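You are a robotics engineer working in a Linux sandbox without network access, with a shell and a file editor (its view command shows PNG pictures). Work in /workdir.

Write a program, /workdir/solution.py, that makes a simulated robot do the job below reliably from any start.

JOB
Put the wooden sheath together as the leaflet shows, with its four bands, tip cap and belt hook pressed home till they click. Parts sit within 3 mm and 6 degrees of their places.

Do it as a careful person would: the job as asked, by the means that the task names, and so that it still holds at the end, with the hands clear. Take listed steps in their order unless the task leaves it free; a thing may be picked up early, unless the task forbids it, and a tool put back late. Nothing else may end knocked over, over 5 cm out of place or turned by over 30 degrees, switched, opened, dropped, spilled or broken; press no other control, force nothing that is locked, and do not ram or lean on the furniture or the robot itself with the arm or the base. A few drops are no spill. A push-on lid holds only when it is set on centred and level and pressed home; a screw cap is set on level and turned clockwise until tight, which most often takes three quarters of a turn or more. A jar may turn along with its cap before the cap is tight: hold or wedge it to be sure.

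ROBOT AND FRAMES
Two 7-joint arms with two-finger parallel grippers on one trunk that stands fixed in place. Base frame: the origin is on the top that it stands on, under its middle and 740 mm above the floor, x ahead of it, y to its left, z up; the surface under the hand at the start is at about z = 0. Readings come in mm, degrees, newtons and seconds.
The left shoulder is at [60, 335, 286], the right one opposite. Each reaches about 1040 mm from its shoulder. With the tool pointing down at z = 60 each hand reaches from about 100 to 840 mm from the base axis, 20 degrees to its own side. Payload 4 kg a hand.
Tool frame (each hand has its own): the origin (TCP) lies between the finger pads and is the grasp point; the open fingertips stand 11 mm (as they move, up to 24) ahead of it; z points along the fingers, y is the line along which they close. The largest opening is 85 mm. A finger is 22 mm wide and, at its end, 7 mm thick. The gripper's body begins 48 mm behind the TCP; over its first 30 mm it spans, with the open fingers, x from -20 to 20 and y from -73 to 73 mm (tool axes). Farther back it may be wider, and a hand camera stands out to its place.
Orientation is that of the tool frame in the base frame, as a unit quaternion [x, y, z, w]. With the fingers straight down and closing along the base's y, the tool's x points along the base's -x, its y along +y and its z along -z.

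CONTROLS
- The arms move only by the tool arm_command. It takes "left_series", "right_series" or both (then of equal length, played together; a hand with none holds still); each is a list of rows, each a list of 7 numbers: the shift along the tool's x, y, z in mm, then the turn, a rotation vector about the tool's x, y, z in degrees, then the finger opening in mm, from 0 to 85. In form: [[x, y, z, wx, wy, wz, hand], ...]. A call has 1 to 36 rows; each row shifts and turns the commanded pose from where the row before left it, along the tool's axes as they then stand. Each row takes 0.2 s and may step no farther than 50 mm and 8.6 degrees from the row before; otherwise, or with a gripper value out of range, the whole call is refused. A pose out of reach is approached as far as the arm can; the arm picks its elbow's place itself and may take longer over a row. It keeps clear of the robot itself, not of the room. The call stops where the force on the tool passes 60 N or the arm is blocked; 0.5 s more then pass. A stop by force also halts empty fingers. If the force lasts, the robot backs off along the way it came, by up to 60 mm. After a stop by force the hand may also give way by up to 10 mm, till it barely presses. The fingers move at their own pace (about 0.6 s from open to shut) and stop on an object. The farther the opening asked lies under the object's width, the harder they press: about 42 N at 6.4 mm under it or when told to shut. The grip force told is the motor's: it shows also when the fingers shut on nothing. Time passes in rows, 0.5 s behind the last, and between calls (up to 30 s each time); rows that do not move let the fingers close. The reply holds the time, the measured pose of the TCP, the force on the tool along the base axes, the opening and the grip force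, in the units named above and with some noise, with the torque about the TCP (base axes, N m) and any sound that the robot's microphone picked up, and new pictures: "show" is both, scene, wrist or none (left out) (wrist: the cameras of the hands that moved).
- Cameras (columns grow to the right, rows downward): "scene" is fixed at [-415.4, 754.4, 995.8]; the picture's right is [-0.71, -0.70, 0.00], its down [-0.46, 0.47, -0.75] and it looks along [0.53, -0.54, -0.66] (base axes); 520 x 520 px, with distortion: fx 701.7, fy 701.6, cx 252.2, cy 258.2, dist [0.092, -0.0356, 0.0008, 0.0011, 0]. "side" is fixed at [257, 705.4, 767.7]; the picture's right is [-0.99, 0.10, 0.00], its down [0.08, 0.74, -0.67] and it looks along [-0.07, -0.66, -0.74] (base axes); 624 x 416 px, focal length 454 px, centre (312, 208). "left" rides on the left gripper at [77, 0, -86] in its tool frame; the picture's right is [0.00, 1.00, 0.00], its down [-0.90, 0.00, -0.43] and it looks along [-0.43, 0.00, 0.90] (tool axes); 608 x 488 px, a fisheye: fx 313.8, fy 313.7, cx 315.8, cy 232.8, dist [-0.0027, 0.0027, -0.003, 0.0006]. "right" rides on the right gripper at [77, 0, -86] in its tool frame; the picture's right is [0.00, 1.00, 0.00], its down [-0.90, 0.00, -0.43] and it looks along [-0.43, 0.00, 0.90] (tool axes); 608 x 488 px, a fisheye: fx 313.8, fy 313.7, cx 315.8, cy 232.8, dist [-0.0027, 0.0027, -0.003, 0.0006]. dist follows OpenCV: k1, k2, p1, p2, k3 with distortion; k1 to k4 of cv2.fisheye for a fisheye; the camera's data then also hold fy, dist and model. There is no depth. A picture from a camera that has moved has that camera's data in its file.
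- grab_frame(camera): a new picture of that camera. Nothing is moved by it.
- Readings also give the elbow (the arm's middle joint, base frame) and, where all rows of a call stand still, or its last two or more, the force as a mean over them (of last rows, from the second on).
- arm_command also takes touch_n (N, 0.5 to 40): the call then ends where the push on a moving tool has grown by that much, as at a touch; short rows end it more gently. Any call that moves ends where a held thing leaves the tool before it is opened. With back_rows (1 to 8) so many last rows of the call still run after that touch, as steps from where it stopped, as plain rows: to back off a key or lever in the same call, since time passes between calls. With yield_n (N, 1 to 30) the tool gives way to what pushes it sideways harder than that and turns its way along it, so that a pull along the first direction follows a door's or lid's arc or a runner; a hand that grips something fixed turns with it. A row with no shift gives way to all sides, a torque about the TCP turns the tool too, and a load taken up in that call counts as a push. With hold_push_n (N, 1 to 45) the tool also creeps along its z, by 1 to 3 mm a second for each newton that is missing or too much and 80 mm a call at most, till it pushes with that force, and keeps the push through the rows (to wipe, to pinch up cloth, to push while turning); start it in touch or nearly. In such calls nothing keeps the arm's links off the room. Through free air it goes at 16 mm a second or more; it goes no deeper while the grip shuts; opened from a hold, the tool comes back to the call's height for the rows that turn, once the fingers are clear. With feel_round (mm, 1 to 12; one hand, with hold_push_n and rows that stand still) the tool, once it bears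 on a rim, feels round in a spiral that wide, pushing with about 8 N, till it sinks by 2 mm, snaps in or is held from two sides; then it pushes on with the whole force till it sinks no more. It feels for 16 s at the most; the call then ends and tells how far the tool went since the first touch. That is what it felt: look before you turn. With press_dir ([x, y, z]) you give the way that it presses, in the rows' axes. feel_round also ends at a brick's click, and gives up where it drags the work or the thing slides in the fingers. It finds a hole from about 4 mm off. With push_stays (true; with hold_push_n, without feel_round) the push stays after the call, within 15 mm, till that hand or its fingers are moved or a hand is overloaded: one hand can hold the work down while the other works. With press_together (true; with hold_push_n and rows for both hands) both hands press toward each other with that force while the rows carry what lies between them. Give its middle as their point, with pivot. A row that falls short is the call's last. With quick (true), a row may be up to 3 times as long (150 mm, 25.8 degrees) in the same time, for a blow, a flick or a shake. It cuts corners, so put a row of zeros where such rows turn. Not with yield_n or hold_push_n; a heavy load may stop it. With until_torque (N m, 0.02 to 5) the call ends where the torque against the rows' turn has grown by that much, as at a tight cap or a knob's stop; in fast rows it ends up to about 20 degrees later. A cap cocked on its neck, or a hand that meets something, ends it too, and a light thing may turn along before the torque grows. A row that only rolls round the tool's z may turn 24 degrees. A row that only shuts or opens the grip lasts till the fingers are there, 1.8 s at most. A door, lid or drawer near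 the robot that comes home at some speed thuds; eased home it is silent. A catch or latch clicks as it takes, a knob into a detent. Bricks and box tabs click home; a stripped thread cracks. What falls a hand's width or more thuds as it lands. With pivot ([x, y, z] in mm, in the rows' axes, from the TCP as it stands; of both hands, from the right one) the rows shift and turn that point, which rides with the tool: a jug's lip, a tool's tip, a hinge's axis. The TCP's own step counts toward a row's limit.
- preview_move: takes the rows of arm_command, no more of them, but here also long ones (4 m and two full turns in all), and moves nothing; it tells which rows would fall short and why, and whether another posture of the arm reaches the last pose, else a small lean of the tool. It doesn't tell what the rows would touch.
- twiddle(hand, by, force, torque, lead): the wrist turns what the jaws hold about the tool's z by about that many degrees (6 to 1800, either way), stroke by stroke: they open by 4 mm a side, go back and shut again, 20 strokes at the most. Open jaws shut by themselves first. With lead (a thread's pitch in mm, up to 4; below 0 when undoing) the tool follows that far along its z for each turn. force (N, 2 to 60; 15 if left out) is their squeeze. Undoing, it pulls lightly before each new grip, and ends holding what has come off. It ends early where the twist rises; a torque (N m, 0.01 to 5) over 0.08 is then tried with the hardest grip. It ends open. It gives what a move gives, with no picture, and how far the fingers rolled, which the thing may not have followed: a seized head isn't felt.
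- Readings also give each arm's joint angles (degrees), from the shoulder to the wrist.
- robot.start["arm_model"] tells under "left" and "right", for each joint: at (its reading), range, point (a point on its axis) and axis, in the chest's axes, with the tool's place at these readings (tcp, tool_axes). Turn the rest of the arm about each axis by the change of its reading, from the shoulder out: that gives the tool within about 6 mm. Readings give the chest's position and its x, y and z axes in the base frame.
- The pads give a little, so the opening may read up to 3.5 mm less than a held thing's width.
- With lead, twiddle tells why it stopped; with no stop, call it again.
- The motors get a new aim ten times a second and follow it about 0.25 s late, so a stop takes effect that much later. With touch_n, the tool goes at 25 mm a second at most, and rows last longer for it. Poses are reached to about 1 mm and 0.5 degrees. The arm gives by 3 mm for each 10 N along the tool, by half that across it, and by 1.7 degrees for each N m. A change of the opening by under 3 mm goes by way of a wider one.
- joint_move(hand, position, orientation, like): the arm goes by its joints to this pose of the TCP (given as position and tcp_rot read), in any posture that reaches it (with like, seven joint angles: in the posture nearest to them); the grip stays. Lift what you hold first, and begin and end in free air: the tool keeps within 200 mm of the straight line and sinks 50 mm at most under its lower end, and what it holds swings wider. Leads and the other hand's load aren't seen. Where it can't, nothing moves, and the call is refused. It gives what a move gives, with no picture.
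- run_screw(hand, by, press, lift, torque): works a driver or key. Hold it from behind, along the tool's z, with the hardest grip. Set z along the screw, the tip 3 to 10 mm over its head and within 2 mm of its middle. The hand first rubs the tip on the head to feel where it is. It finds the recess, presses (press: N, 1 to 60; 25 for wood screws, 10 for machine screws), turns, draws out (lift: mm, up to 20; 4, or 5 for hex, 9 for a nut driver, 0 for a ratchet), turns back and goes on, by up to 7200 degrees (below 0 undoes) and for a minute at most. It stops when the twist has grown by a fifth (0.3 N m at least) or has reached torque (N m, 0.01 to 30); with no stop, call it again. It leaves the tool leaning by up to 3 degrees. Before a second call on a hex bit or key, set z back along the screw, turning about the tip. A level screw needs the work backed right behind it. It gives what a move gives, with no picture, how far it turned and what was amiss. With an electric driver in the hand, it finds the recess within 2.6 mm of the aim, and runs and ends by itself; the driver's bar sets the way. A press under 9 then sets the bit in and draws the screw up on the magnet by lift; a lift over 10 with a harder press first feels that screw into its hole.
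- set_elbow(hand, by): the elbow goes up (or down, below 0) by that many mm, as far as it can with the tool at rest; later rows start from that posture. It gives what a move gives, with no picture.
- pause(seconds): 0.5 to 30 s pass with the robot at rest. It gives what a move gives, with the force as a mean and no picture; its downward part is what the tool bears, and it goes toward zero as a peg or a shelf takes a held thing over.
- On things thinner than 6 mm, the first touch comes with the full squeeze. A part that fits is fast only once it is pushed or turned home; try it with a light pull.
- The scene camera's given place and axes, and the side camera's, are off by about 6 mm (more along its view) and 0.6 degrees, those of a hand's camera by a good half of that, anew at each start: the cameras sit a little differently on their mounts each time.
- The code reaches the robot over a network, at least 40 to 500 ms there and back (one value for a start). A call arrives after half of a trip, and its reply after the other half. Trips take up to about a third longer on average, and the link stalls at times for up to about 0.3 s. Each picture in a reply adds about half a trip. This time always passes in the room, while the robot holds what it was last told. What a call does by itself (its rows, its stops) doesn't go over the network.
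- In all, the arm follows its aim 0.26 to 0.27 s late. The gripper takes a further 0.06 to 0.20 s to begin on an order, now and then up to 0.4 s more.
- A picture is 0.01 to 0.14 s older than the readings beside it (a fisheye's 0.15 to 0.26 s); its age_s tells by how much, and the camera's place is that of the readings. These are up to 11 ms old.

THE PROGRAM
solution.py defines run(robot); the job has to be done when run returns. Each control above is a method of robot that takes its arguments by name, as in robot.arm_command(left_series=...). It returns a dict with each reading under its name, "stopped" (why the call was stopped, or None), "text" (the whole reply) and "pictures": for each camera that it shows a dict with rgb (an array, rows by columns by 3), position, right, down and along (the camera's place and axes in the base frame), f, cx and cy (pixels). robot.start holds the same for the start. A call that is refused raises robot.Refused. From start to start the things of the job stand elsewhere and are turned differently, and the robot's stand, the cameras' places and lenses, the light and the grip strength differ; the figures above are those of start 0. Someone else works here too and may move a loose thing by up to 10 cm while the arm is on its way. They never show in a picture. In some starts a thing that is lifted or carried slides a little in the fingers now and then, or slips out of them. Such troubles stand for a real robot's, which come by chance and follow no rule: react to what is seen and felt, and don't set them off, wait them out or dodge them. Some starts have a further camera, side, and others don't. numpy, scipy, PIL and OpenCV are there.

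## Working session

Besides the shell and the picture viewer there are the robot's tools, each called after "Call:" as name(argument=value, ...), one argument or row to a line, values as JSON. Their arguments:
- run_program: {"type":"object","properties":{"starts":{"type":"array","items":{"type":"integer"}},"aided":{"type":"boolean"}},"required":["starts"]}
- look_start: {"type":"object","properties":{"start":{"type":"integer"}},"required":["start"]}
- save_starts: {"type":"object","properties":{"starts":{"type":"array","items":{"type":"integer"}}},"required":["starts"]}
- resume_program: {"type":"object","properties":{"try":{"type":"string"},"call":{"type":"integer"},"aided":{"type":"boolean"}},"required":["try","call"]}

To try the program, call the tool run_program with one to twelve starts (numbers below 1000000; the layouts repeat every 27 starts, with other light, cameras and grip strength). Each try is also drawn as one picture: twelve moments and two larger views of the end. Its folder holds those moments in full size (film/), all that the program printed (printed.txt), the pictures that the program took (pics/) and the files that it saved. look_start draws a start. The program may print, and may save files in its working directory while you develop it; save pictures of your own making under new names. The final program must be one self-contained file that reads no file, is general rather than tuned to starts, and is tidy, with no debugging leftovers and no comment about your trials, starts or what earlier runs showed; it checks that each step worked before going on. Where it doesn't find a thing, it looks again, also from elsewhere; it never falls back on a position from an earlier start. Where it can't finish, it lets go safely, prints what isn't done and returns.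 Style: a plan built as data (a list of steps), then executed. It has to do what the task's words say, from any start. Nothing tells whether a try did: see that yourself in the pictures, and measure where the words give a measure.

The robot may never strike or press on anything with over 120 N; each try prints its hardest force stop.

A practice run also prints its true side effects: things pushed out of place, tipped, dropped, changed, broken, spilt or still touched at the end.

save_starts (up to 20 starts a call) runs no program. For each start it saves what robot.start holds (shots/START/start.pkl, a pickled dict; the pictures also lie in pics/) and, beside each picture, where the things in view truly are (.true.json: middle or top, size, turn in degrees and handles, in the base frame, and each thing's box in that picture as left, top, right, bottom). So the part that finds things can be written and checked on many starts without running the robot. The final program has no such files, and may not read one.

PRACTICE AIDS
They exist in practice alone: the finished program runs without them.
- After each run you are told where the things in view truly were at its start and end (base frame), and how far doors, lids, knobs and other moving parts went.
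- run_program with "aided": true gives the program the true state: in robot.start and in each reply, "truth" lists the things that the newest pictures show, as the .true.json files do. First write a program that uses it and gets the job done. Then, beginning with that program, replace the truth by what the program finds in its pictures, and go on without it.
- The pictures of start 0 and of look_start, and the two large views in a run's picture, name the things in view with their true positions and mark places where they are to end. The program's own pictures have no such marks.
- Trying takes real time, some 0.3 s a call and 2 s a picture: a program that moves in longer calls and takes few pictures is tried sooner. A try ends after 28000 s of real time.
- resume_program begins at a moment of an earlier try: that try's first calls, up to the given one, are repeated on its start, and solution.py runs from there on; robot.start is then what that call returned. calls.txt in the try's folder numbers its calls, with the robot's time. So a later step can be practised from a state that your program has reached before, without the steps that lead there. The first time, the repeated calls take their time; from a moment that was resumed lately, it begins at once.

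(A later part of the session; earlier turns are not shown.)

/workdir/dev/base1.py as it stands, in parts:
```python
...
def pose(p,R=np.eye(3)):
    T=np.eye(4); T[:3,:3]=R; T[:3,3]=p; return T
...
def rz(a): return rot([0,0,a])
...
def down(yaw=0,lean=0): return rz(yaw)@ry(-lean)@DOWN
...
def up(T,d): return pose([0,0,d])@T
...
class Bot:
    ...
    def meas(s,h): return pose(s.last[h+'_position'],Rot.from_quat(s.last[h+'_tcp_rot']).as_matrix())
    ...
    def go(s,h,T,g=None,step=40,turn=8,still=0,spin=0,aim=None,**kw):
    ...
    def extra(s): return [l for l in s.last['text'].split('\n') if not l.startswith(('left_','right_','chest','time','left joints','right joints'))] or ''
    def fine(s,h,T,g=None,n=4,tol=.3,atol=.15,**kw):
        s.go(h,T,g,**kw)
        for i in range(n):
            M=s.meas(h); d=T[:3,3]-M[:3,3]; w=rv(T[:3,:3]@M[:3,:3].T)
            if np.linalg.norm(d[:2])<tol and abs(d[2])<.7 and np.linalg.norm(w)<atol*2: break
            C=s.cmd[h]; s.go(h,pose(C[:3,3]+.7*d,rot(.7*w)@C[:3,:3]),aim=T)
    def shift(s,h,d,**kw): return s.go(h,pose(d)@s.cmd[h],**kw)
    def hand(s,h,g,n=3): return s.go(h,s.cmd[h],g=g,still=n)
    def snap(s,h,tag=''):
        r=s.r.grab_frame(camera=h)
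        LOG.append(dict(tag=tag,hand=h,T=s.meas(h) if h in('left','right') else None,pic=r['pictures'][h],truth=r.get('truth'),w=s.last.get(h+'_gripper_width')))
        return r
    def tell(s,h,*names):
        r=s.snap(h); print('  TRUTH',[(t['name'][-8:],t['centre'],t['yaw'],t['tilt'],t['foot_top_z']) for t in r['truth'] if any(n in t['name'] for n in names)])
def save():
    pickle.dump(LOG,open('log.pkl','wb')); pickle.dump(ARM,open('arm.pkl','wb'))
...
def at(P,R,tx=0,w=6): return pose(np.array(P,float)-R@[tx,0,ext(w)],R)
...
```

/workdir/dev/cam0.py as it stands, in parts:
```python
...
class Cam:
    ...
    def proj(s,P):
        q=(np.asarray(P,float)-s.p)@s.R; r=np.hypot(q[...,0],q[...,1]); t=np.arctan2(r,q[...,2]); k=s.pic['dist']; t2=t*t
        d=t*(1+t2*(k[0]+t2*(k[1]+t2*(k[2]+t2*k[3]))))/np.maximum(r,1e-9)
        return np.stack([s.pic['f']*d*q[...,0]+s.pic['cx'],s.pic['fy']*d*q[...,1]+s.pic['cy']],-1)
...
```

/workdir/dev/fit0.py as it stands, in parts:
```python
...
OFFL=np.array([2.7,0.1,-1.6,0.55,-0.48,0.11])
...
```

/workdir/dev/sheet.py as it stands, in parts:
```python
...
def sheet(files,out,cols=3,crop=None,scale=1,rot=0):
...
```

```bash
cd /workdir; head -c 6000 runs/012_start0/printed.txt; echo; tail -30 runs/012_start0/calls.txt | cut -c1-200; cat dev/cam0.py dev/fit0.py dev/fit1.py
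```

```text
r [ 348.6 -161.3   78.7] err [-1.4  0.2 -0.3] [-0.  -0.5 -0. ] F [0.1, -0.6, -0.7] M [-0.04, -0.01, -0.03] w 58.2 q7 -56.7 t 223.7 
r [ 350.8 -161.2   78.6] err [ 0.8  0.3 -0.4] [ 0.1  0.2 -0. ] F [0.5, -0.2, -0.9] M [-0.01, 0.0, -0.02] w 58.2 q7 -57.8 t 224.5 
r [350.1 -91.6  79.3] err [ 0.1 -0.1 -1.2] [-0.1 -0.2 -0.1] F [-0.5, 1.1, -0.4] M [0.01, 0.04, 0.0] w 58.2 q7 -66.2 t 227.9 
   left [349.8, 125.7, 83.6] [0.0, -0.9, -2.7]
r [350.4 -30.8  81. ] err [ 0.4  0.7 -0.5] [-0.  -0.3 -0.1] F [-0.6, 0.8, -0.2] M [0.01, 0.03, 0.01] w 58.2 q7 -75.0 t 230.9 
   left [349.9, 125.8, 83.6] [-0.2, 0.4, -2.7]
r [349.9   9.   81.3] err [-0.1  0.5 -0.7] [-0.  -0.3 -0.1] F [-0.5, 0.3, -0.1] M [0.0, -0.02, -0.01] w 58.2 q7 -81.1 t 233.2 
   left [349.8, 125.8, 83.6] [0.3, -0.3, -2.5]
r [349.9  38.6  82. ] err [-0.1  0.1 -0.2] [-0.  -0.3 -0.1] F [-0.1, -0.2, 0.3] M [0.04, 0.04, -0.02] w 58.2 q7 -85.7 t 235.0 
   left [349.9, 125.8, 83.3] [0.5, 0.4, -2.9]
r [350.3  64.   82.4] err [0.3 0.5 0.2] [-0.  -0.3 -0.1] F [0.3, -0.3, 0.6] M [0.01, 0.06, 0.01] w 58.2 q7 -89.6 t 236.7 
   left [349.7, 125.8, 83.2] [0.3, 0.2, -3.6]
  TRUTH [('ass band', [350.0, 75.0, 74.0], 18.0, 90, [58.0, 90.0]), ('ass band', [229.0, -82.0, 15.0], -101.0, 90, [0.0, 30.0]), ('ass band', [100.0, -129.0, 14.0], -100.0, 90, [0.0, 28.0]), ('ass band', [269.0, -124.0, 13.0], -116.0, 90, [0.0, 27.0])]
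r [351.1  82.2  82.3] err [ 1.1 -6.3  0.1] [ 0.1 -0.2 -0.3] F [0.3, 0.0, 0.3] M [0.0, 0.05, -0.07] w 58.2 q7 -92.6 t 239.5 ['heard: snap', 'stopped in row 9 (right hand): the force on the tool changed']
r [350.9  83.5  81.7] err [-0.2 -0.7 -0.6] [0. 0. 0.] F [1.1, -2.4, 1.4] M [0.05, 0.04, -0.08] w 58.2 q7 -92.5 t 240.8 
   left [350.3, 129.6, 82.5] [-2.2, 3.0, -4.3] [0.76, -2.17, 1.3] [75.   1.  13.7]
r [351.5  84.2  81.6] err [ 0.4 -2.  -0.7] [-0.1  0.1  0. ] F [0.9, -4.8, 1.1] M [0.07, 0.05, -0.06] w 58.2 q7 -92.7 t 242.0 
   left [350.8, 130.5, 82.6] [-0.9, 3.7, -3.8] [0.62, -4.31, 1.56] [74.3  1.6 13.6]
r [351.2  85.   81.6] err [ 0.1 -3.2 -0.7] [-0.1  0.1  0. ] F [1.5, -5.5, 2.3] M [0.13, 0.01, -0.03] w 58.2 q7 -92.8 t 243.3 
   left [350.8, 131.0, 82.5] [-1.3, 5.8, -4.0] [0.96, -5.92, 1.68] [73.5  1.3 13.6]
r [351.5  86.1  81.5] err [ 0.4 -4.1 -0.8] [-0.1  0.1  0. ] F [0.8, -7.9, 2.2] M [0.15, 0.01, 0.0] w 58.2 q7 -92.9 t 244.5 
   left [350.8, 132.1, 82.4] [-1.4, 8.8, -6.0] [0.96, -8.25, 2.19] [72.4  1.6 13.5]
r [351.3  86.8  81.2] err [ 0.2 -5.4 -1.1] [-0.1 -0.1 -0.1] F [1.5, -9.6, 2.4] M [0.19, 0.06, -0.03] w 58.2 q7 -93.0 t 245.7 
   left [350.7, 132.7, 82.1] [-0.8, 10.1, -4.8] [1.19, -9.95, 2.48] [71.7  1.4 13.2]
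r [351.7  87.4  81.4] err [ 0.6 -6.8 -0.9] [-0.2  0.2  0. ] F [1.4, -11.7, 1.2] M [0.13, 0.05, -0.01] w 58.2 q7 -93.3 t 247.0 
   left [351.0, 133.5, 82.2] [-1.5, 11.6, -4.9] [1.66, -11.58, 1.95] [71.1  1.8 13.4]
r [351.9  88.4  81. ] err [ 0.8 -7.8 -1.3] [-0.2  0.1  0. ] F [1.0, -13.4, 2.0] M [0.1, 0.03, 0.1] w 58.2 q7 -93.7 t 248.2 
   left [351.0, 134.5, 82.1] [-1.3, 13.5, -4.7] [1.25, -14.34, 1.94] [70.2  2.  13. ]
r [352.2  89.5  80.6] err [ 1.1 -8.7 -1.7] [-0.2  0.1  0. ] F [0.9, -16.6, 2.7] M [0.16, 0.01, 0.12] w 58.2 q7 -93.9 t 249.5 
   left [351.4, 135.5, 81.8] [-1.0, 16.8, -5.4] [0.93, -15.77, 2.02] [69.1  2.3 12.6]
r [352.4  90.4  80.4] err [ 0.2 -1.1 -0.2] [-0.2  0.  -0. ] F [0.4, -17.7, 3.3] M [0.12, 0.04, 0.18] w 58.2 q7 -94.2 t 250.7 
   left [351.6, 136.2, 81.7] [-0.9, 17.9, -5.3] [0.72, -17.76, 2.8] [68.2  2.5 12.3]
r [352.2  91.5  80.5] err [ 0.  -2.  -0.1] [-0.3  0.1  0.1] F [1.0, -20.1, 2.0] M [0.06, 0.09, 0.19] w 58.2 q7 -94.6 t 251.9 
   left [351.7, 137.3, 81.5] [-1.4, 19.3, -6.0] [0.62, -19.46, 2.59] [67.1  2.2 12.4]
  TRUTH [('th front', [361.0, 16.0, 77.0], -89.0, 1, [66.0, 89.0]), ('ass band', [352.0, 102.0, 72.0], 68.0, 91, [56.0, 88.0]), ('ass band', [229.0, -82.0, 15.0], -101.0, 90, [0.0, 30.0]), ('ass band', [100.0, -129.0, 14.0], -100.0, 90, [0.0, 28.0]), ('ass band', [269.0, -124.0, 13.0], -116.0, 90, [0.0, 27.0])]

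166 215.3 s arm_command
167 216.2 s arm_command
168 216.2 s grab_frame
169 218.2 s arm_command
170 219.0 s arm_command
171 220.6 s arm_command
172 221.4 s arm_command
173 223.7 s arm_command
174 224.5 s arm_command
175 227.9 s arm_command
176 230.9 s arm_command
177 233.2 s arm_command
178 235.0 s arm_command
179 236.7 s arm_command
180 236.8 s grab_frame
181 237.0 s grab_frame
182 239.5 s arm_command
183 240.8 s arm_command
184 242.0 s arm_command
185 243.3 s arm_command
186 244.5 s arm_command
187 245.7 s arm_command
188 247.0 s arm_command
189 248.2 s arm_command
190 249.5 s arm_command
191 250.7 s arm_command
192 251.9 s arm_command
193 252.0 s grab_frame
194 252.2 s grab_frame
195 252.4 s grab_frame
import numpy as np, cv2, pickle
from scipy.spatial.transform import Rotation as Rot
from scipy.optimize import least_squares
class Cam:
    def __init__(s,pic,off=np.zeros(6)):
        s.pic=pic; s.rgb=pic['rgb']
        R=np.stack([pic['right'],pic['down'],pic['along']],1); u,_,vt=np.linalg.svd(R); s.R0=u@vt; s.p0=np.array(pic['position'],float)
        s.set(off)
    def set(s,off):
        s.p=s.p0+s.R0@off[:3]; s.R=s.R0@Rot.from_rotvec(off[3:],degrees=True).as_matrix(); return s
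    def proj(s,P):
        q=(np.asarray(P,float)-s.p)@s.R; r=np.hypot(q[...,0],q[...,1]); t=np.arctan2(r,q[...,2]); k=s.pic['dist']; t2=t*t
        d=t*(1+t2*(k[0]+t2*(k[1]+t2*(k[2]+t2*k[3]))))/np.maximum(r,1e-9)
        return np.stack([s.pic['f']*d*q[...,0]+s.pic['cx'],s.pic['fy']*d*q[...,1]+s.pic['cy']],-1)
    def ray(s,uv):
        uv=np.asarray(uv,float); x=(uv[...,0]-s.pic['cx'])/s.pic['f']; y=(uv[...,1]-s.pic['cy'])/s.pic['fy']; d=np.hypot(x,y); t=d.copy(); k=s.pic['dist']
        for _ in range(4):
            t2=t*t; t=d/(1+t2*(k[0]+t2*(k[1]+t2*(k[2]+t2*k[3]))))
        a=np.sin(t)/np.maximum(d,1e-9)
        return np.stack([a*x,a*y,np.cos(t)],-1)@s.R.T
    def plane(s,uv,z):
        r=s.ray(uv); return s.p+r*((z-s.p[2])/r[...,2])[...,None]
    def ortho(s,O,X,Y,w,h,res):
        gx,gy=np.meshgrid(np.arange(w)*res,np.arange(h)*res)
        uv=s.proj(np.array(O)+gx[...,None]*np.array(X)+gy[...,None]*np.array(Y)).astype(np.float32)
        return cv2.remap(s.rgb,uv[...,0],uv[...,1],cv2.INTER_CUBIC)
import sys; sys.path.insert(0,'dev')
from cam0 import *
from base1 import pose,rot,rv,rz,unit
from PIL import Image, ImageDraw
SECT=[(0,70,29,28.3,18.5,18.5),(70,135,27,26.2,17.3,17),(135,200,25,23.7,15.7,15.2),(200,260,22.3,20.8,13.9,13.4),(260,315,19.5,17.5,12.2,11.6),(315,335,16.3,13.3,10.2,8.8)]
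def half(front,S=SECT):
    out=[]
    for x0,x1,w0,w1,h0,h1 in S:
        if not front: h0=h1=11
        out.append(np.array([(x,s*w,z) for x,w,h in((x0,w0,h0),(x1,w1,h1)) for s in(-1,1) for z in(0,h)],float))
    h=18.5 if front else 11
    for poly in([(0,20),(-7,41.5),(-4.5,44),(12,34.2),(12,20)],[(12,20),(12,34.2),(29,28.7),(29,20)]):
        out.append(np.array([(x,y,z) for x,y in poly for z in(0,h)],float))
    return out
def silhouette(cam,pieces,T,gap=2.5):
    eye=T[:3,:3].T@(cam.p-T[:3,3]); allv=np.vstack(pieces)-eye; c=unit((allv/np.linalg.norm(allv,axis=1)[:,None]).mean(0))
    a=unit(np.cross(c,[.31,.83,.46])); B=np.stack([a,np.cross(c,a)],1)
    flat=lambda P:((P-eye)@B)/np.maximum((P-eye)@c,1)[:,None]
    P=[];D=[];own=[];hulls=[]
    for k,V in enumerate(pieces):
        q=flat(V); i=cv2.convexHull((q*1000).astype(np.float32),returnPoints=False)[:,0]; j=np.roll(i,-1)
        e=q[j]-q[i]; n=np.stack([e[:,1],-e[:,0]],1); n/=np.linalg.norm(n,axis=1)[:,None]+1e-12; hulls.append((n,(n*q[i]).sum(1)))
        for u,v in zip(i,j):
            d=V[v]-V[u]; m=int(np.ceil(np.linalg.norm(e[list(i).index(u)])*np.linalg.norm(V[u]-eye)/gap))
            if m: P.append(V[u]+d*((np.arange(m)+.5)/m)[:,None]); D.append(np.tile(unit(d),(m,1))); own+=[k]*m
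    P=np.vstack(P);D=np.vstack(D);own=np.array(own); q=flat(P); keep=np.ones(len(P),bool)
    for k,(n,o) in enumerate(hulls): keep&=~(((q@n.T-o).max(1)<.002)&(own!=k))
    return P[keep],D[keep]
def xf(T,P): return P@T[:3,:3].T+T[:3,3]
def edges(cam,img,P,D,T,reach):
    W=xf(T,P); uv=cam.proj(W); t=cam.proj(W+D@T[:3,:3].T*.1)-uv; t/=np.linalg.norm(t,axis=1)[:,None]; n=np.stack([t[:,1],-t[:,0]],1)
    s=np.arange(-reach-1,reach+1.01,.5); g=uv[:,None]+n[:,None]*s[:,None]
    pr=sum(cv2.remap(img,(g+k*t[:,None]).astype(np.float32),None,cv2.INTER_CUBIC,borderMode=cv2.BORDER_REPLICATE) for k in(-1,0,1))/3
    d=pr[:,:-2]-pr[:,2:]; s=s[1:-1]; k=np.clip((d*np.exp(-.5*(s/reach)**2)).argmax(1),1,len(s)-2); r=np.arange(len(P))
    a,b,c=d[r,k-1],d[r,k],d[r,k+1]; sub=np.clip(.25*(a-c)/np.minimum(a-2*b+c,-1e-6),-.5,.5)
    ok=(uv[:,0]>5)&(uv[:,0]<600)&(uv[:,1]>5)&(uv[:,1]<480)&(b>0)
    return uv+n*(s[k]+sub)[:,None],n,b*ok
def woodimg(cam): return cv2.GaussianBlur(cam.rgb.astype(np.float32)@np.float32([1,.5,-.7]),(0,0),.6)
def step(T,x): return T@pose(x[:3],rot(x[3:]))
def fit(cams,pieces,T,sig,feat=woodimg,reaches=(10,6,3,2,2),vis=None):
    sig=np.array(sig,float); T0=T; x=np.zeros(6); imgs=[feat(c) for c in cams]
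    for reach in reaches:
        T=step(T0,x); obs=[]
        for c,img in zip(cams,imgs):
            P,D=silhouette(c,pieces,T); e,n,b=edges(c,img,P,D,T,reach)
            if vis: b=b*vis(c,xf(T,P))
            w=np.clip(b/np.percentile(b[b>0],60),0,1); obs.append((c,P,e,n,w))
        res=lambda x:np.concatenate([((c.proj(xf(step(T0,x),P))-e)*n).sum(1) for c,P,e,n,w in obs]); w=np.concatenate([o[4] for o in obs])
        for _ in range(4):
            r=res(x); J=np.stack([(res(x+d)-r)/1e-3 for d in np.eye(6)*1e-3],1); ww=w**2/(1+(r/(.15*reach))**2)
            x=x-np.linalg.solve((J.T*ww)@J+np.diag(1/sig**2),(J.T*ww)@r+x/sig**2)
    return step(T0,x),obs,res(x),w
def draw(cam,pieces,T,scale=2):
    im=Image.fromarray(cam.rgb).resize((608*scale,488*scale),Image.BICUBIC); d=ImageDraw.Draw(im)
    P,D=silhouette(cam,pieces,T)
    for u,v in (cam.proj(xf(T,P))+.5)*scale: d.point((u,v),fill=(0,0,255)); d.point((u+1,v),fill=(0,255,255))
    return im
FLAT=[30,30,.01,.001,.001,10]
def show(T): return 'p %s yaw %.2f tilt %s'%(T[:3,3].round(2),np.degrees(np.arctan2(T[1,0],T[0,0])),np.degrees(T[2,:2]).round(2))
OFFL=np.array([2.7,0.1,-1.6,0.55,-0.48,0.11])
if __name__=='__main__':
    L=pickle.load(open('runs/004_start0/log.pkl','rb')); cams=[Cam(l['pic'],OFFL) for l in L if l['hand']=='left']
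    for i in(3,4,5):
        T,obs,r,w=fit([cams[i]],half(0),pose([216,293,0],rz(-89.2)),FLAT); print(show(T),np.median(abs(r[w>.5])))
    for i in(6,7,8):
        T,obs,r,w=fit([cams[i]],half(1),pose([342.5,239,0],rz(-89.2)),FLAT); print(show(T),np.median(abs(r[w>.5])))
    c=Cam(pickle.load(open('runs/009_start0/log.pkl','rb'))[-1]['pic'],OFFL)
    T,obs,r,w=fit([c],half(0),pose([216,290,0],rz(-89.2)),FLAT); print(show(T),np.median(abs(r[w>.5])))
    draw(c,half(0),T).crop((0,250,1216,600)).save('pics/a.png')
import sys; sys.path.insert(0,'dev')
from fit0 import *
def rrect(a,b,r,n=3):
    return np.array([(sx*(a-r)+r*np.cos(t),sy*(b-r)+r*np.sin(t)) for k,(sx,sy) in enumerate(((1,1),(-1,1),(-1,-1),(1,-1))) for t in np.radians(90*k+np.linspace(0,90,n+1))])
def band(w,h,r=5,l=15): return [np.array([(x,y,z) for y,z in rrect(w/2,h/2,r) for x in(-l/2,l/2)])]
def cap(w=36,h=25,l=35):
    return [np.array([(x,y,z) for x,a,b in((0,18,12.5),(4,18,12.5),(20,17,11),(27,14,9),(32,9,6),(35,3,2)) for y,z in rrect(a,b,min(5,b))])]
def brassimg(cam):
    c=cv2.GaussianBlur(cam.rgb.astype(np.float32),(0,0),.6); return (c[...,0]+c[...,1]-2*c[...,2])/(c[...,0]+c[...,1]+30)
if __name__=='__main__':
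    L=pickle.load(open('runs/004_start0/log.pkl','rb')); cams=[Cam(l['pic'],OFFL) for l in L if l['hand']=='left']
    ims=[]
    for p,yaw,w,h,v in(((380,-199),-110,58,32,(2,6,7)),((229,-82),-100,53,30,(4,5,6,7)),((100,-129),-105,48,28,(4,5)),((269,-124),-75,43,26,(4,6,7))):
        T,obs,r,ww=fit([cams[i] for i in v],band(w,h),pose([*p,h/2],rz(yaw)),np.array(FLAT)*[1,1,1,1,1,1],brassimg,(6,4,3,2,2)); print(show(T),np.median(abs(r[ww>.5])))
        for i in v[-2:]:
            u,vv=cams[i].proj(T[:3,3])*4; ims.append(np.array(draw(cams[i],band(w,h),T,4).crop((u-190,vv-190,u+190,vv+190))))
    rc=[Cam(l['pic'],np.array([0,-.5,0,.12,-.26,.12])) for l in L if l['hand']=='right']
    T,obs,r,ww=fit([rc[3]],cap(),pose([193,-313,12.5],rz(-112+40)),FLAT,brassimg,(14,10,6,4,3,2,2)); print(show(T),np.median(abs(r[ww>.5])))
    u,vv=rc[3].proj(T[:3,3])*4; ims.append(np.array(draw(rc[3],cap(),T,4).crop((u-190,vv-190,u+190,vv+190))))
    from sheet import sheet; sheet(ims,'pics/a.png',5)
```

```bash
cd /workdir; ls pics | head -80; cat mont.py; cat dev/e7.py; cat dev/sheet.py; cat shots/0/pics/000_scene.true.json | head -c 3500
```

```text
a.png
b.png
c.png
import sys
from PIL import Image
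def m(s,out):
    im=Image.new('RGB',(1248,1010))
    im.paste(Image.open(f'shots/{s}/pics/000_left.png'),(0,0))
    im.paste(Image.open(f'shots/{s}/pics/000_right.png'),(624,0))
    im.paste(Image.open(f'shots/{s}/pics/000_scene.png'),(0,490))
    try: im.paste(Image.open(f'shots/{s}/pics/000_side.png'),(624,490))
    except: pass
    im.save(out)
m(sys.argv[1],sys.argv[2])
def run(robot):
    b=Bot(robot); h='left'
    try:
        B=pose([216.1,289.6,0],rz(-89.19))
        G=at([150,0,1.5],down(180),0,50)
        b.go(h,up(B@G,60),g=70); b.fine(h,B@G,n=1); b.hand(h,0); G=np.linalg.inv(B)@b.meas(h); G[1,3]=0
        b.shift(h,[0,0,50]); B=pose([345,190,0],rz(-90)); b.go(h,up(B@G,50)); b.fine(h,up(B@G,4),n=1); b.shift(h,[0,0,-8],step=2,touch_n=5); b.hand(h,70); b.shift(h,[0,0,80]); b.tell(h,'front','back')
        G=at([42,0,1],down(0,25),11,57)
        b.go(h,pose([340,200,160],down(180))); b.go(h,up(B@G,60),g=78); b.fine(h,B@G,n=2); b.snap(h); b.hand(h,0); G=np.linalg.inv(B)@b.meas(h); G[1,3]=0
        b.shift(h,[0,0,60],still=3); print(b.last['left_mean force']); b.tell(h,'front','back')
        W=pose([350,170,60],rz(-90)); b.fine(h,W@G,n=2); b.tell(h,'front','back')
        h='right'
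        b.go(h,pose([380,-280,200],down(-180)))
        P=pose([379.9,-198.3,16],rz(-114.6)); K=at([3,0,-9],down(180,25),0,58)
        b.go(h,pose([380,-290,150],down(90)))
        b.go(h,up(P@K,50)@pose([0,0,-30]),g=78); b.go(h,P@K@pose([0,0,-30])); b.fine(h,P@K,n=1); b.snap(h); b.hand(h,0); K=np.linalg.inv(P)@b.meas(h); K[1,3]=0
        b.shift(h,[0,-10,25]); b.fine(h,W@pose([360,0,12])@K,n=1); b.tell(h,'front','back','band'); b.snap('left'); b.snap('side')
    finally: save()
import sys,glob
from PIL import Image, ImageDraw
def sheet(files,out,cols=3,crop=None,scale=1,rot=0):
    ims=[]
    for f in files:
        im=Image.open(f).convert('RGB') if isinstance(f,str) else Image.fromarray(f)
        if crop: im=im.crop(crop)
        if rot: im=im.rotate(rot)
        if scale!=1: im=im.resize((int(im.width*scale),int(im.height*scale)),Image.BICUBIC)
        if isinstance(f,str): ImageDraw.Draw(im).text((2,2),f.split('/')[-1],fill=(255,255,0))
        ims.append(im)
    w=max(i.width for i in ims);h=max(i.height for i in ims)
    S=Image.new('RGB',(w*cols,h*((len(ims)+cols-1)//cols)))
    for k,i in enumerate(ims): S.paste(i,(w*(k%cols),h*(k//cols)))
    S.save(out)
{"time_s": 0.0, "things": [{"name": "sheath back", "centre": [226.0, 129.0, 6.0], "size": [11.0, 73.0, 342.0], "yaw": -103.0, "tilt": 90, "foot_top_z": [0.0, 11.0], "box": [163, 297, 312, 407]}, {"name": "carved sheath front", "centre": [353.0, 75.0, 9.0], "size": [342.0, 73.0, 18.0], "yaw": -89.0, "tilt": 0, "foot_top_z": [0.0, 19.0], "box": [143, 257, 283, 353]}, {"name": "sheath peg", "centre": [38.0, 203.0, 8.0], "size": [6.0, 6.0, 16.0], "yaw": -44.0, "tilt": 0, "foot_top_z": [0.0, 16.0], "box": [290, 422, 293, 431]}, {"name": "sheath peg", "centre": [145.0, 79.0, 8.0], "size": [6.0, 6.0, 16.0], "yaw": -145.0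, "tilt": 0, "foot_top_z": [0.0, 16.0], "box": [292, 349, 296, 357]}, {"name": "sheath peg", "centre": [244.0, 305.0, 3.0], "size": [6.0, 6.0, 16.0], "yaw": -151.0, "tilt": 90, "foot_top_z": [-1.0, 7.0], "box": [164, 389, 170, 398]}, {"name": "sheath peg", "centre": [215.0, 176.0, 19.0], "size": [6.0, 6.0, 16.0], "yaw": 76.0, "tilt": 0, "foot_top_z": [11.0, 27.0]}, {"name": "brass band", "centre": [380.0, -199.0, 16.0], "size": [32.0, 58.0, 15.0], "yaw": 70.0, "tilt": 90, "foot_top_z": [0.0, 32.0], "box": [291, 216, 308, 242]}, {"name": "brass band", "centre": [229.0, -82.0, 15.0], "size": [30.0, 53.0, 15.0], "yaw": -101.0, "tilt": 90, "foot_top_z": [0.0, 30.0], "box": [306, 274, 328, 300]}, {"name": "brass band", "centre": [100.0, -129.0, 14.0], "size": [28.0, 48.0, 15.0], "yaw": -100.0, "tilt": 90, "foot_top_z": [0.0, 28.0], "box": [371, 294, 393, 319]}, {"name": "brass band", "centre": [269.0, -124.0, 13.0], "size": [26.0, 43.0, 15.0], "yaw": -116.0, "tilt": 90, "foot_top_z": [0.0, 27.0], "box": [304, 260, 326, 278]}, {"name": "brass tip cap", "centre": [188.0, -330.0, 12.0], "size": [25.0, 36.0, 35.0], "yaw": 101.0, "tilt": 90, "foot_top_z": [0.0, 25.0], "box": [394, 234, 413, 252]}, {"name": "belt hook", "centre": [436.0, 366.0, 14.0], "size": [51.0, 18.0, 27.0], "yaw": 112.0, "tilt": 0, "foot_top_z": [0.0, 27.0], "box": [62, 337, 86, 360]}, {"name": "sheath leaflet", "centre": [564.0, 93.0, 133.0], "size": [420.0, 193.0, 265.0], "yaw": -81.0, "tilt": 0, "foot_top_z": [0.0, 265.0], "box": [28, 101, 239, 333]}]}
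```

View /workdir/runs/012_start0/film.png

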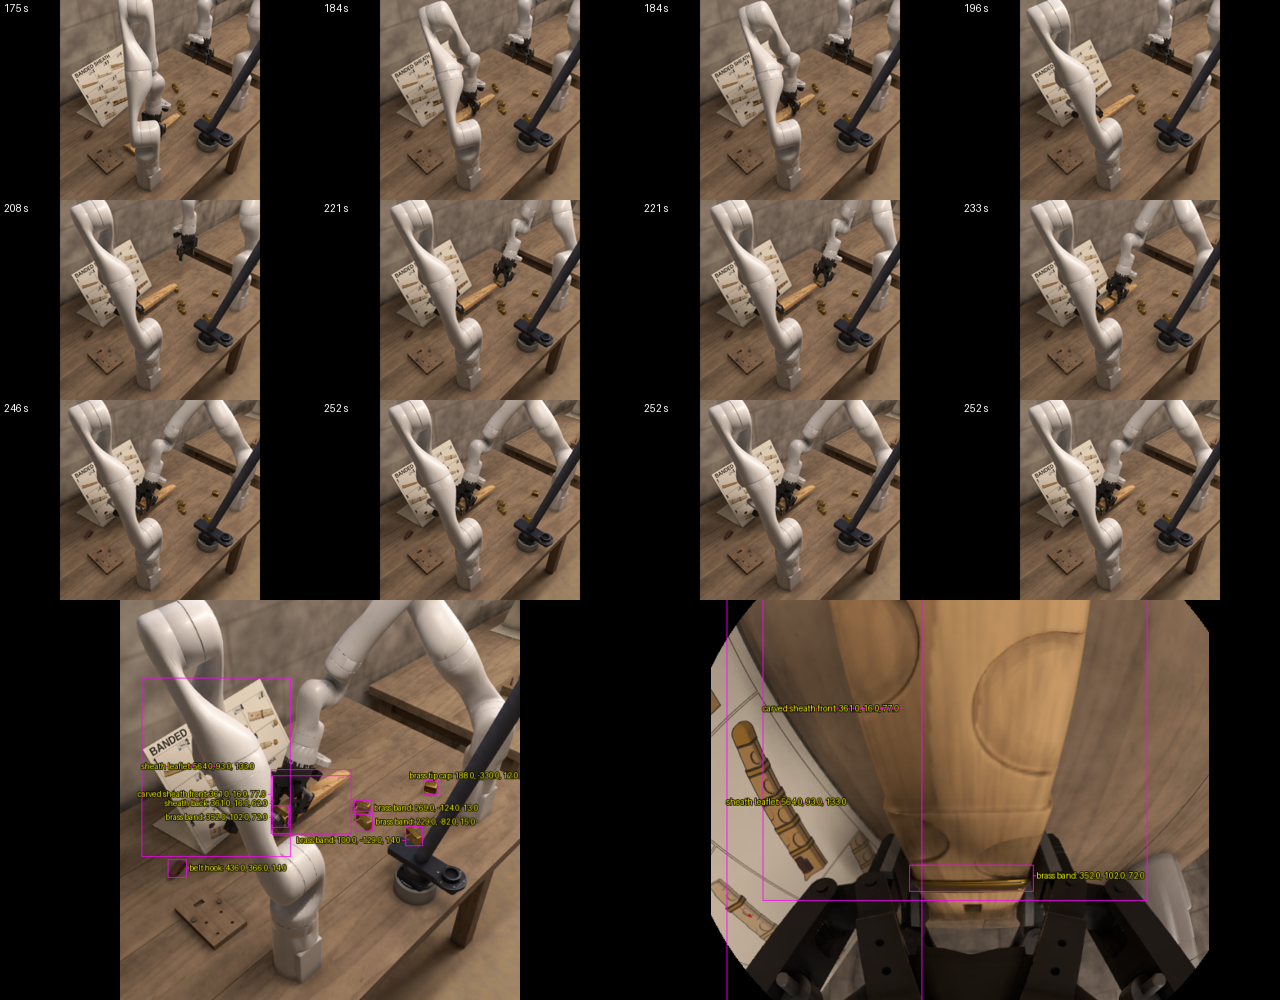

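```bash
cd /workdir; python dev/fit1.py; python - <<'E'
import sys; sys.path.insert(0,'dev')
from fit1 import *
from sheet import sheet
L=pickle.load(open('runs/004_start0/log.pkl','rb'))
for l in L: print(l['tag'],l['hand'],l['T'][:3,3].round(0))
cams=[Cam(l['pic'],OFFL) for l in L if l['hand']=='left']
ims=[]
for i in (9,10,11,12):
    u,v=cams[i].proj([436,366,14]); ims.append(np.array(Image.fromarray(cams[i].rgb).crop((int(u)-70,int(v)-70,int(u)+70,int(v)+70)).resize((420,420),Image.BICUBIC)))
rc=[Cam(l['pic'],np.array([0,-.5,0,.12,-.26,.12])) for l in L if l['hand']=='right']
for c in rc[2:6]:
    u,v=c.proj([188,-330,12]); ims.append(np.array(Image.fromarray(c.rgb).crop((int(u)-70,int(v)-70,int(u)+70,int(v)+70)).resize((420,420),Image.BICUBIC)))
sheet(ims,'pics/b.png',4)
E
```

```text
p [ 379.91 -198.3    16.  ] yaw -114.59 tilt [ 0. -0.] 0.570274310603283
p [228.68 -81.74  15.  ] yaw -101.53 tilt [0. 0.] 0.5119554640780295
p [ 100.32 -129.78   14.  ] yaw -104.92 tilt [ 0. -0.] 0.4586000453427896
p [ 268.84 -123.72   13.  ] yaw -71.46 tilt [-0.  0.] 0.5856636021849877
p [ 182.49 -315.82   12.5 ] yaw -65.21 tilt [0. 0.] 0.7306732761545118
leaflet left [340. 130. 189.]
leaflet left [400. 200. 180.]
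leaflet left [420.  -1. 180.]
wood left [273. 250.  93.]
wood left [250. 129.  93.]
wood left [225.  11.  92.]
wood left [378. -40. 101.]
wood left [377.  75. 100.]
wood left [377. 201. 101.]
hook left [460. 366.  96.]
hook left [405. 354.  92.]
hook left [423. 397.  92.]
hook left [440. 333.  93.]
plate left [312. 400.  95.]
band right [ 405. -198.   92.]
band right [ 351. -189.   92.]
band right [ 370. -228.   91.]
cap right [ 212. -330.   90.]
cap right [ 208. -325.   89.]
cap right [ 208. -326.   89.]
```

View /workdir/pics/b.png

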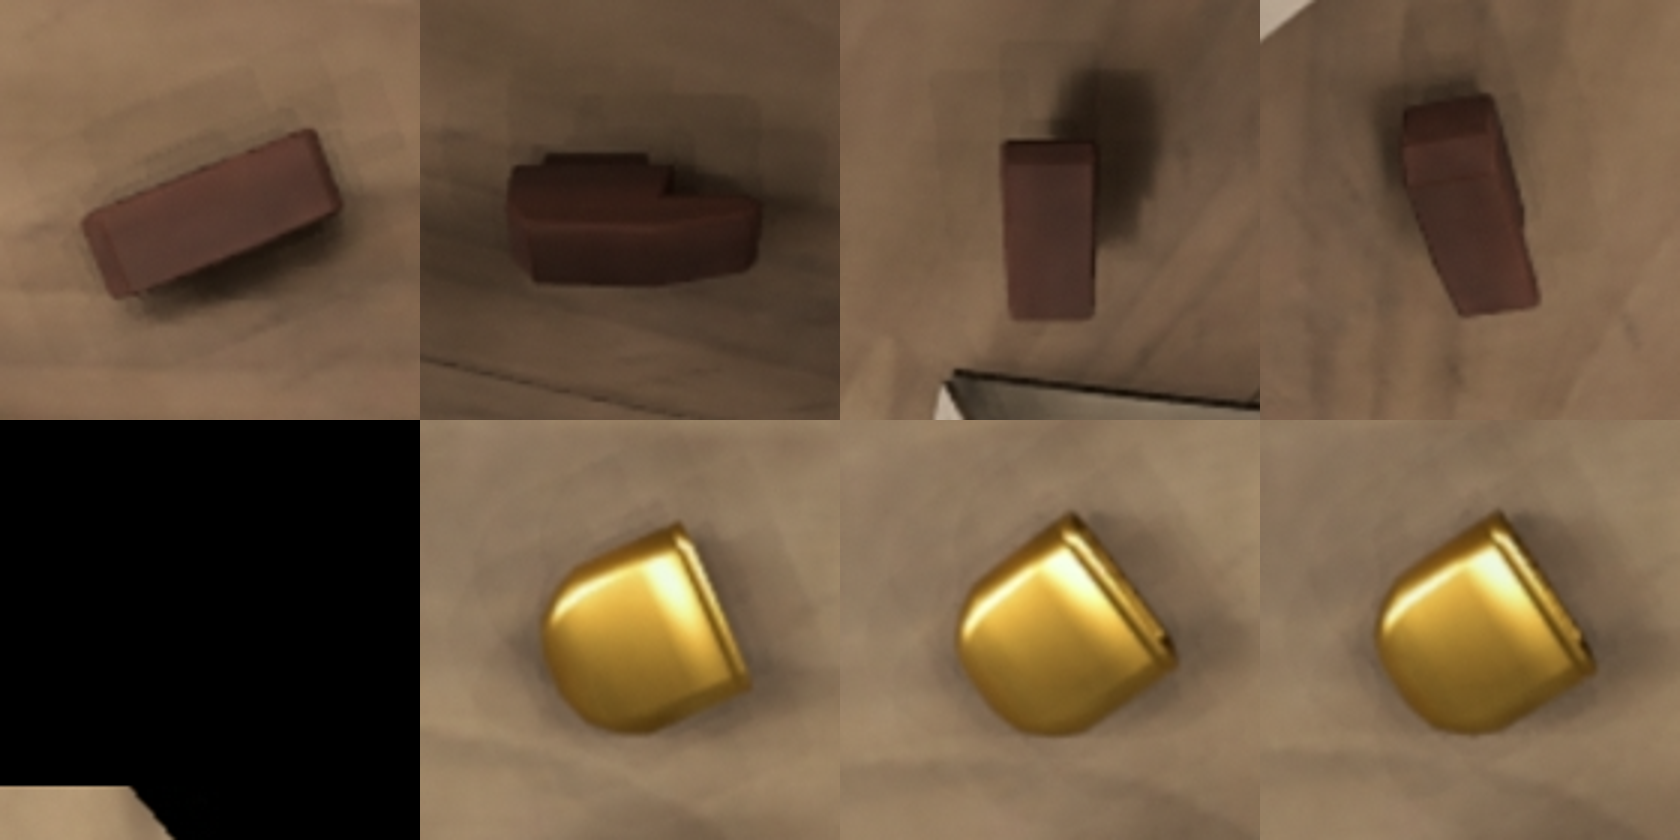

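View /workdir/pics/a.png

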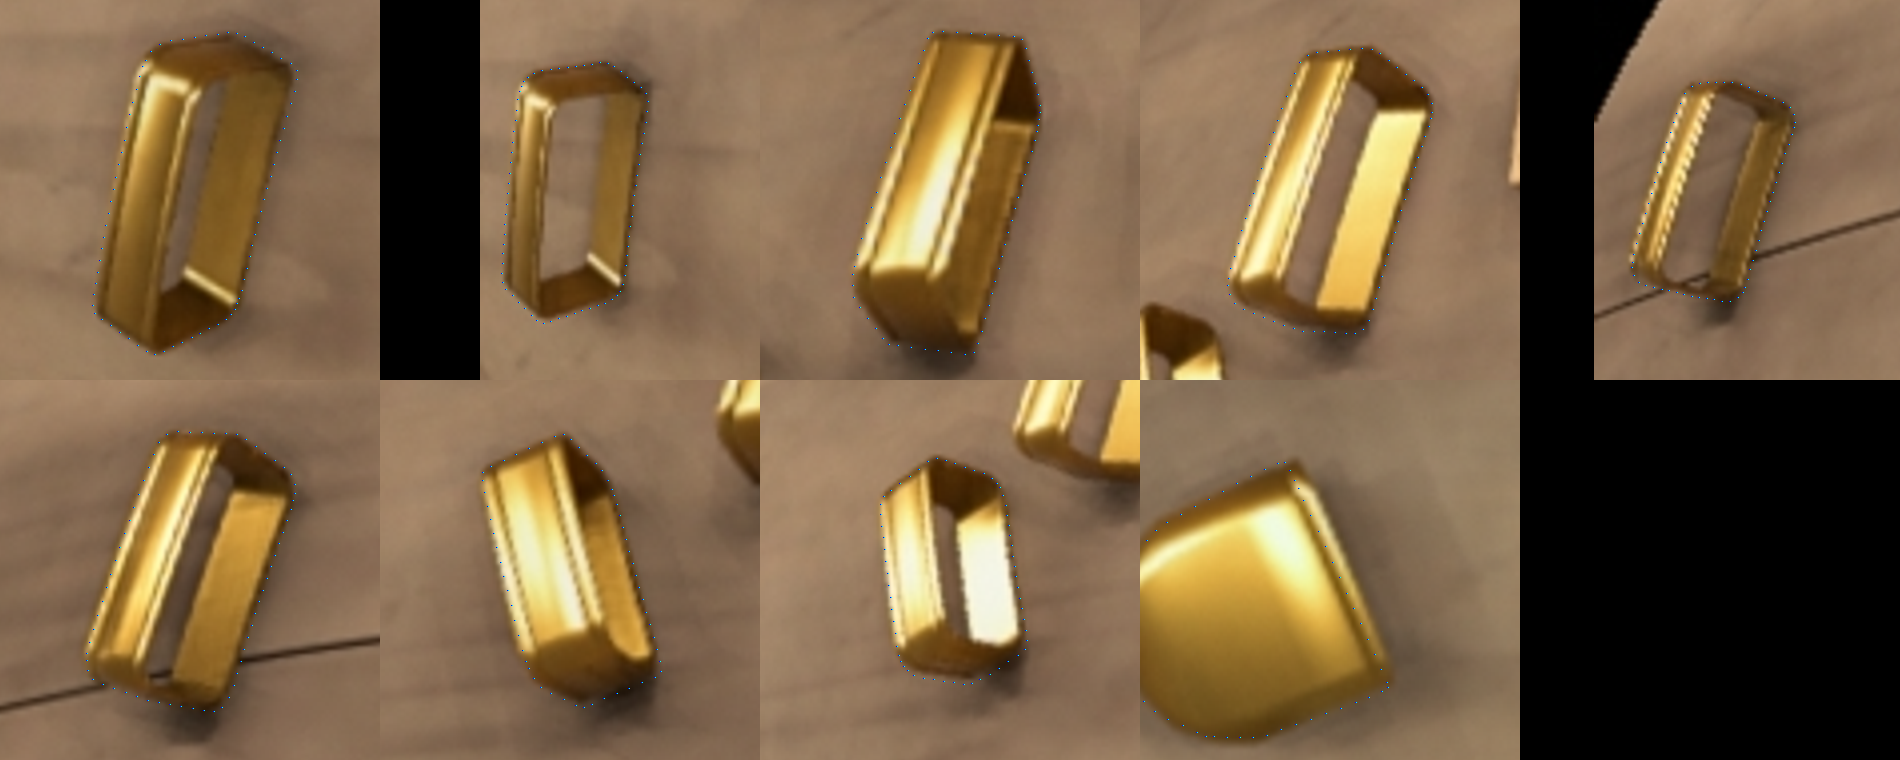

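```bash
cd /workdir; cat > dev/e9.py <<'E'
def run(robot):
    b=Bot(robot); h='right'
    try:
        W0=pose([350,169.6,59.7],rz(-90))
        b.hand(h,78); b.go(h,b.cmd[h]@pose([0,0,-70])); b.tell(h,'band'); b.shift(h,[0,-150,20])
        G=np.linalg.inv(W0)@pose([349.8,125.8,83.5],b.meas('left')[:3,:3]); G=at([42,0,1],down(0,25),11,57); print(W0@G)
        W=pose([385,200,60],rz(-90)); b.fine('left',W@G,n=2); b.tell('left','front','back','band')
        for (p,yaw,w,hh,seat,zc) in (((228.68,-81.74),-101.5,53,30,142.5,13.3),((100.3,-129.8),-104.9,48,28,207.5,12.4),((268.8,-123.7),-71.5,43,26,267.5,11.5),((182.5,-315.8),-65.2,36,25,315,10.6)):
            P=pose([*p,hh/2],rz(yaw)); K=at([3 if w>40 else 12,0,7-hh/2],down(180,25),0,w)
            b.go(h,up(P@K,90)@pose([0,0,-30]),g=w+18); b.go(h,P@K@pose([0,0,-30]),touch_n=10); b.fine(h,P@K,n=1); b.snap(h,'pre'); b.hand(h,0); K=np.linalg.inv(P)@b.meas(h); K[1,3]=0
            b.shift(h,[0,0,60]); b.go(h,pose([0,0,15])@W@pose([385,0,12])@K); b.fine(h,W@pose([355,0,10.5])@K,n=1); b.tell(h,'band','cap'); b.snap('side')
            if w>40:
                b.go(h,W@pose([320,0,10.8])@K,step=10,touch_n=8)
                b.go(h,W@pose([seat+15,0,zc])@K,step=10,touch_n=8)
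            else: b.go(h,W@pose([seat+12,0,zc])@K,step=3,touch_n=8)
            for i in range(14):
                b.shift(h,[0,1.5,0],still=2); print('   rel',b.last['right_mean force'],(np.linalg.inv(b.meas('left')@np.linalg.inv(G))@b.meas(h)@np.linalg.inv(K))[:3,3].round(1))
                if abs(b.last['right_force'][1])>15 or b.extra(): break
            b.snap(h,'on'); b.shift(h,[0,-6,0],still=2); print('  pull',b.last['right_mean force']); b.shift(h,[0,5,0])
            b.hand(h,w+18); b.go(h,b.cmd[h]@pose([0,0,-70])); b.tell(h,'band','cap','front')
        b.snap('side');b.snap('scene')
    finally: save()
E
cat dev/base1.py dev/e9.py > solution.py
```

```text
(no output)
```

Call:
resume_program(
  try="012_start0",
  call=183,
  aided=true,
)

```text
start 0: the program ran to its end; ended at 413 s after 134 calls; force stops 0; side effects: sh back is still touched; sh face is still touched; picture: runs/013_start0/film.png
truly, at the start (base frame, mm): sheath back middle [226.0, 129.0, 6.0], turned -103.0 degrees; carved sheath front middle [353.0, 75.0, 9.0], turned -89.0 degrees; sheath peg middle [38.0, 203.0, 8.0], turned -44.0 degrees; sheath peg middle [145.0, 79.0, 8.0], turned -145.0 degrees; sheath peg middle [244.0, 305.0, 3.0], turned -151.0 degrees; sheath peg middle [215.0, 176.0, 19.0], turned 76.0 degrees; brass band middle [380.0, -199.0, 16.0], turned 70.0 degrees; brass band middle [229.0, -82.0, 15.0], turned -101.0 degrees; brass band middle [100.0, -129.0, 14.0], turned -100.0 degrees; brass band middle [269.0, -124.0, 13.0], turned -116.0 degrees; brass tip cap middle [188.0, -330.0, 12.0], turned 101.0 degrees; belt hook middle [436.0, 366.0, 14.0], turned 112.0 degrees; sheath leaflet middle [564.0, 93.0, 133.0], turned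 -81.0 degrees
truly, at the end (base frame, mm): sheath back middle [395.0, 43.0, 52.0], turned 87.0 degrees; carved sheath front middle [395.0, 42.0, 68.0], turned -89.0 degrees; brass band middle [386.0, 128.0, 70.0], turned 87.0 degrees; brass band middle [229.0, -82.0, 15.0], turned -101.0 degrees; brass band middle [100.0, -129.0, 14.0], turned -100.0 degrees; brass band middle [374.0, -151.0, 8.0], turned 72.0 degrees; brass tip cap middle [380.0, -152.0, 27.0], turned 48.0 degrees; belt hook middle [436.0, 366.0, 14.0], turned 112.0 degrees; sheath leaflet middle [564.0, 93.0, 133.0], turned -81.0 degrees
0, 90, [0.0, 28.0]), ('ass band', [375.0, -144.0, 8.0], 83.0, 180, [0.0, 15.0]), (' tip cap', [385.0, -170.0, 70.0], 49.0, 90, [58.0, 83.0])]
r [ 387.3 -157.5   97.3] err [ 2.3 -1.9 -0.7] [-0.3  0.1 -0.1] F [-0.1, -2.3, -1.4] M [-0.13, -0.01, 0.07] w 35.5 q7 -155.1 t 398.1 
r [ 386.3 -155.5   97.6] err [ 1.3 -1.4 -0.4] [-0.3  0.1 -0.1] F [0.3, -3.3, -1.6] M [-0.13, -0.01, 0.01] w 35.5 q7 -154.0 t 399.3 
   rel [-0.18, -3.05, -0.36] [335.6  -0.9  12.2]
r [ 386.5 -154.    97.2] err [ 1.5 -1.4 -0.8] [-0.3  0.1 -0.1] F [0.0, -2.9, -1.4] M [-0.13, 0.01, 0.0] w 35.5 q7 -154.2 t 400.5 
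   rel [0.56, -3.01, -0.56] [334.1  -1.2  12.3]
r [ 386.  -152.4   97. ] err [ 1.  -1.3 -1. ] [-0.3 -0.1 -0.1] F [0.1, -3.0, -1.1] M [-0.12, -0.01, 0.01] w 35.5 q7 -154.4 t 401.8 
   rel [0.23, -2.61, -0.4] [332.5  -0.5  12.1]
r [ 386.3 -151.    97.5] err [ 1.3 -1.4 -0.5] [-0.2  0.1 -0.1] F [0.4, -2.7, 0.1] M [-0.1, -0.01, -0.03] w 35.5 q7 -154.5 t 403.0 
   rel [0.01, -2.96, -0.61] [331.   -1.4  12.7]
r [ 385.8 -149.7   96.9] err [ 0.8 -1.6 -1.1] [-0.3  0.1 -0.1] F [0.8, -2.5, -1.2] M [-0.13, 0.0, 0.02] w 35.5 q7 -154.8 t 404.3 
   rel [0.37, -2.67, -0.43] [329.8  -0.7  12. ]
r [ 386.2 -147.9   97.7] err [ 1.2 -1.3 -0.3] [-0.3  0.  -0.2] F [0.4, -2.7, -0.3] M [-0.11, 0.02, 0.01] w 35.2 q7 -153.5 t 405.5 
   rel [0.04, -2.65, -0.6] [327.9  -0.8  12.2]
r [ 385.3 -144.8   97.9] err [ 0.3  0.3 -0.1] [ 0.1 -0.  -0.1] F [0.3, 0.1, 0.6] M [0.01, -0.02, 0.0] w 0.1 q7 -153.8 t 407.2 ['stopped in row 3 (right hand): the held thing left the tool;']
   rel [0.08, -1.99, -0.45] [322.6  -1.9  10.5]
r [ 384.7 -150.7   97.8] err [-0.6  0.1 -0.1] [-0.1  0.1  0. ] F [-0.2, 0.0, 0.0] M [-0.01, 0.02, 0.01] w 0.1 q7 -153.0 t 408.6 
  pull [0.06, -0.15, 0.0]
r [ 385.4 -146.1   97.5] err [ 0.1 -0.3 -0.4] [-0.1  0.1  0. ] F [-0.2, 0.3, -0.3] M [0.0, -0.04, 0.01] w 0.1 q7 -153.5 t 409.5 
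r [ 385.5 -146.    97.4] err [ 0.2 -0.2 -0.5] [-0.1  0.1  0. ] F [0.0, -0.2, -0.2] M [0.0, -0.01, 0.02] w 53.8 q7 -153.5 t 411.3 
r [ 386.7 -175.4  161.6] err [1.  0.5 0.5] [-0.1 -0.1 -0.1] F [-0.1, 1.3, -0.2] M [0.01, 0.01, 0.01] w 53.8 q7 -145.9 t 412.4 
  TRUTH [('th front', [395.0, 42.0, 68.0], -89.0, 6, [42.0, 94.0]), ('ass band', [386.0, 128.0, 70.0], 87.0, 96, [53.0, 87.0]), ('ass band', [229.0, -82.0, 15.0], -101.0, 90, [0.0, 30.0]), ('ass band', [100.0, -129.0, 14.0], -100.0, 90, [0.0, 28.0]), ('ass band', [374.0, -151.0, 8.0], 72.0, 180, [0.0, 15.0]), (' tip cap', [380.0, -152.0, 27.0], 48.0, 133, [2.0, 51.0])]
```

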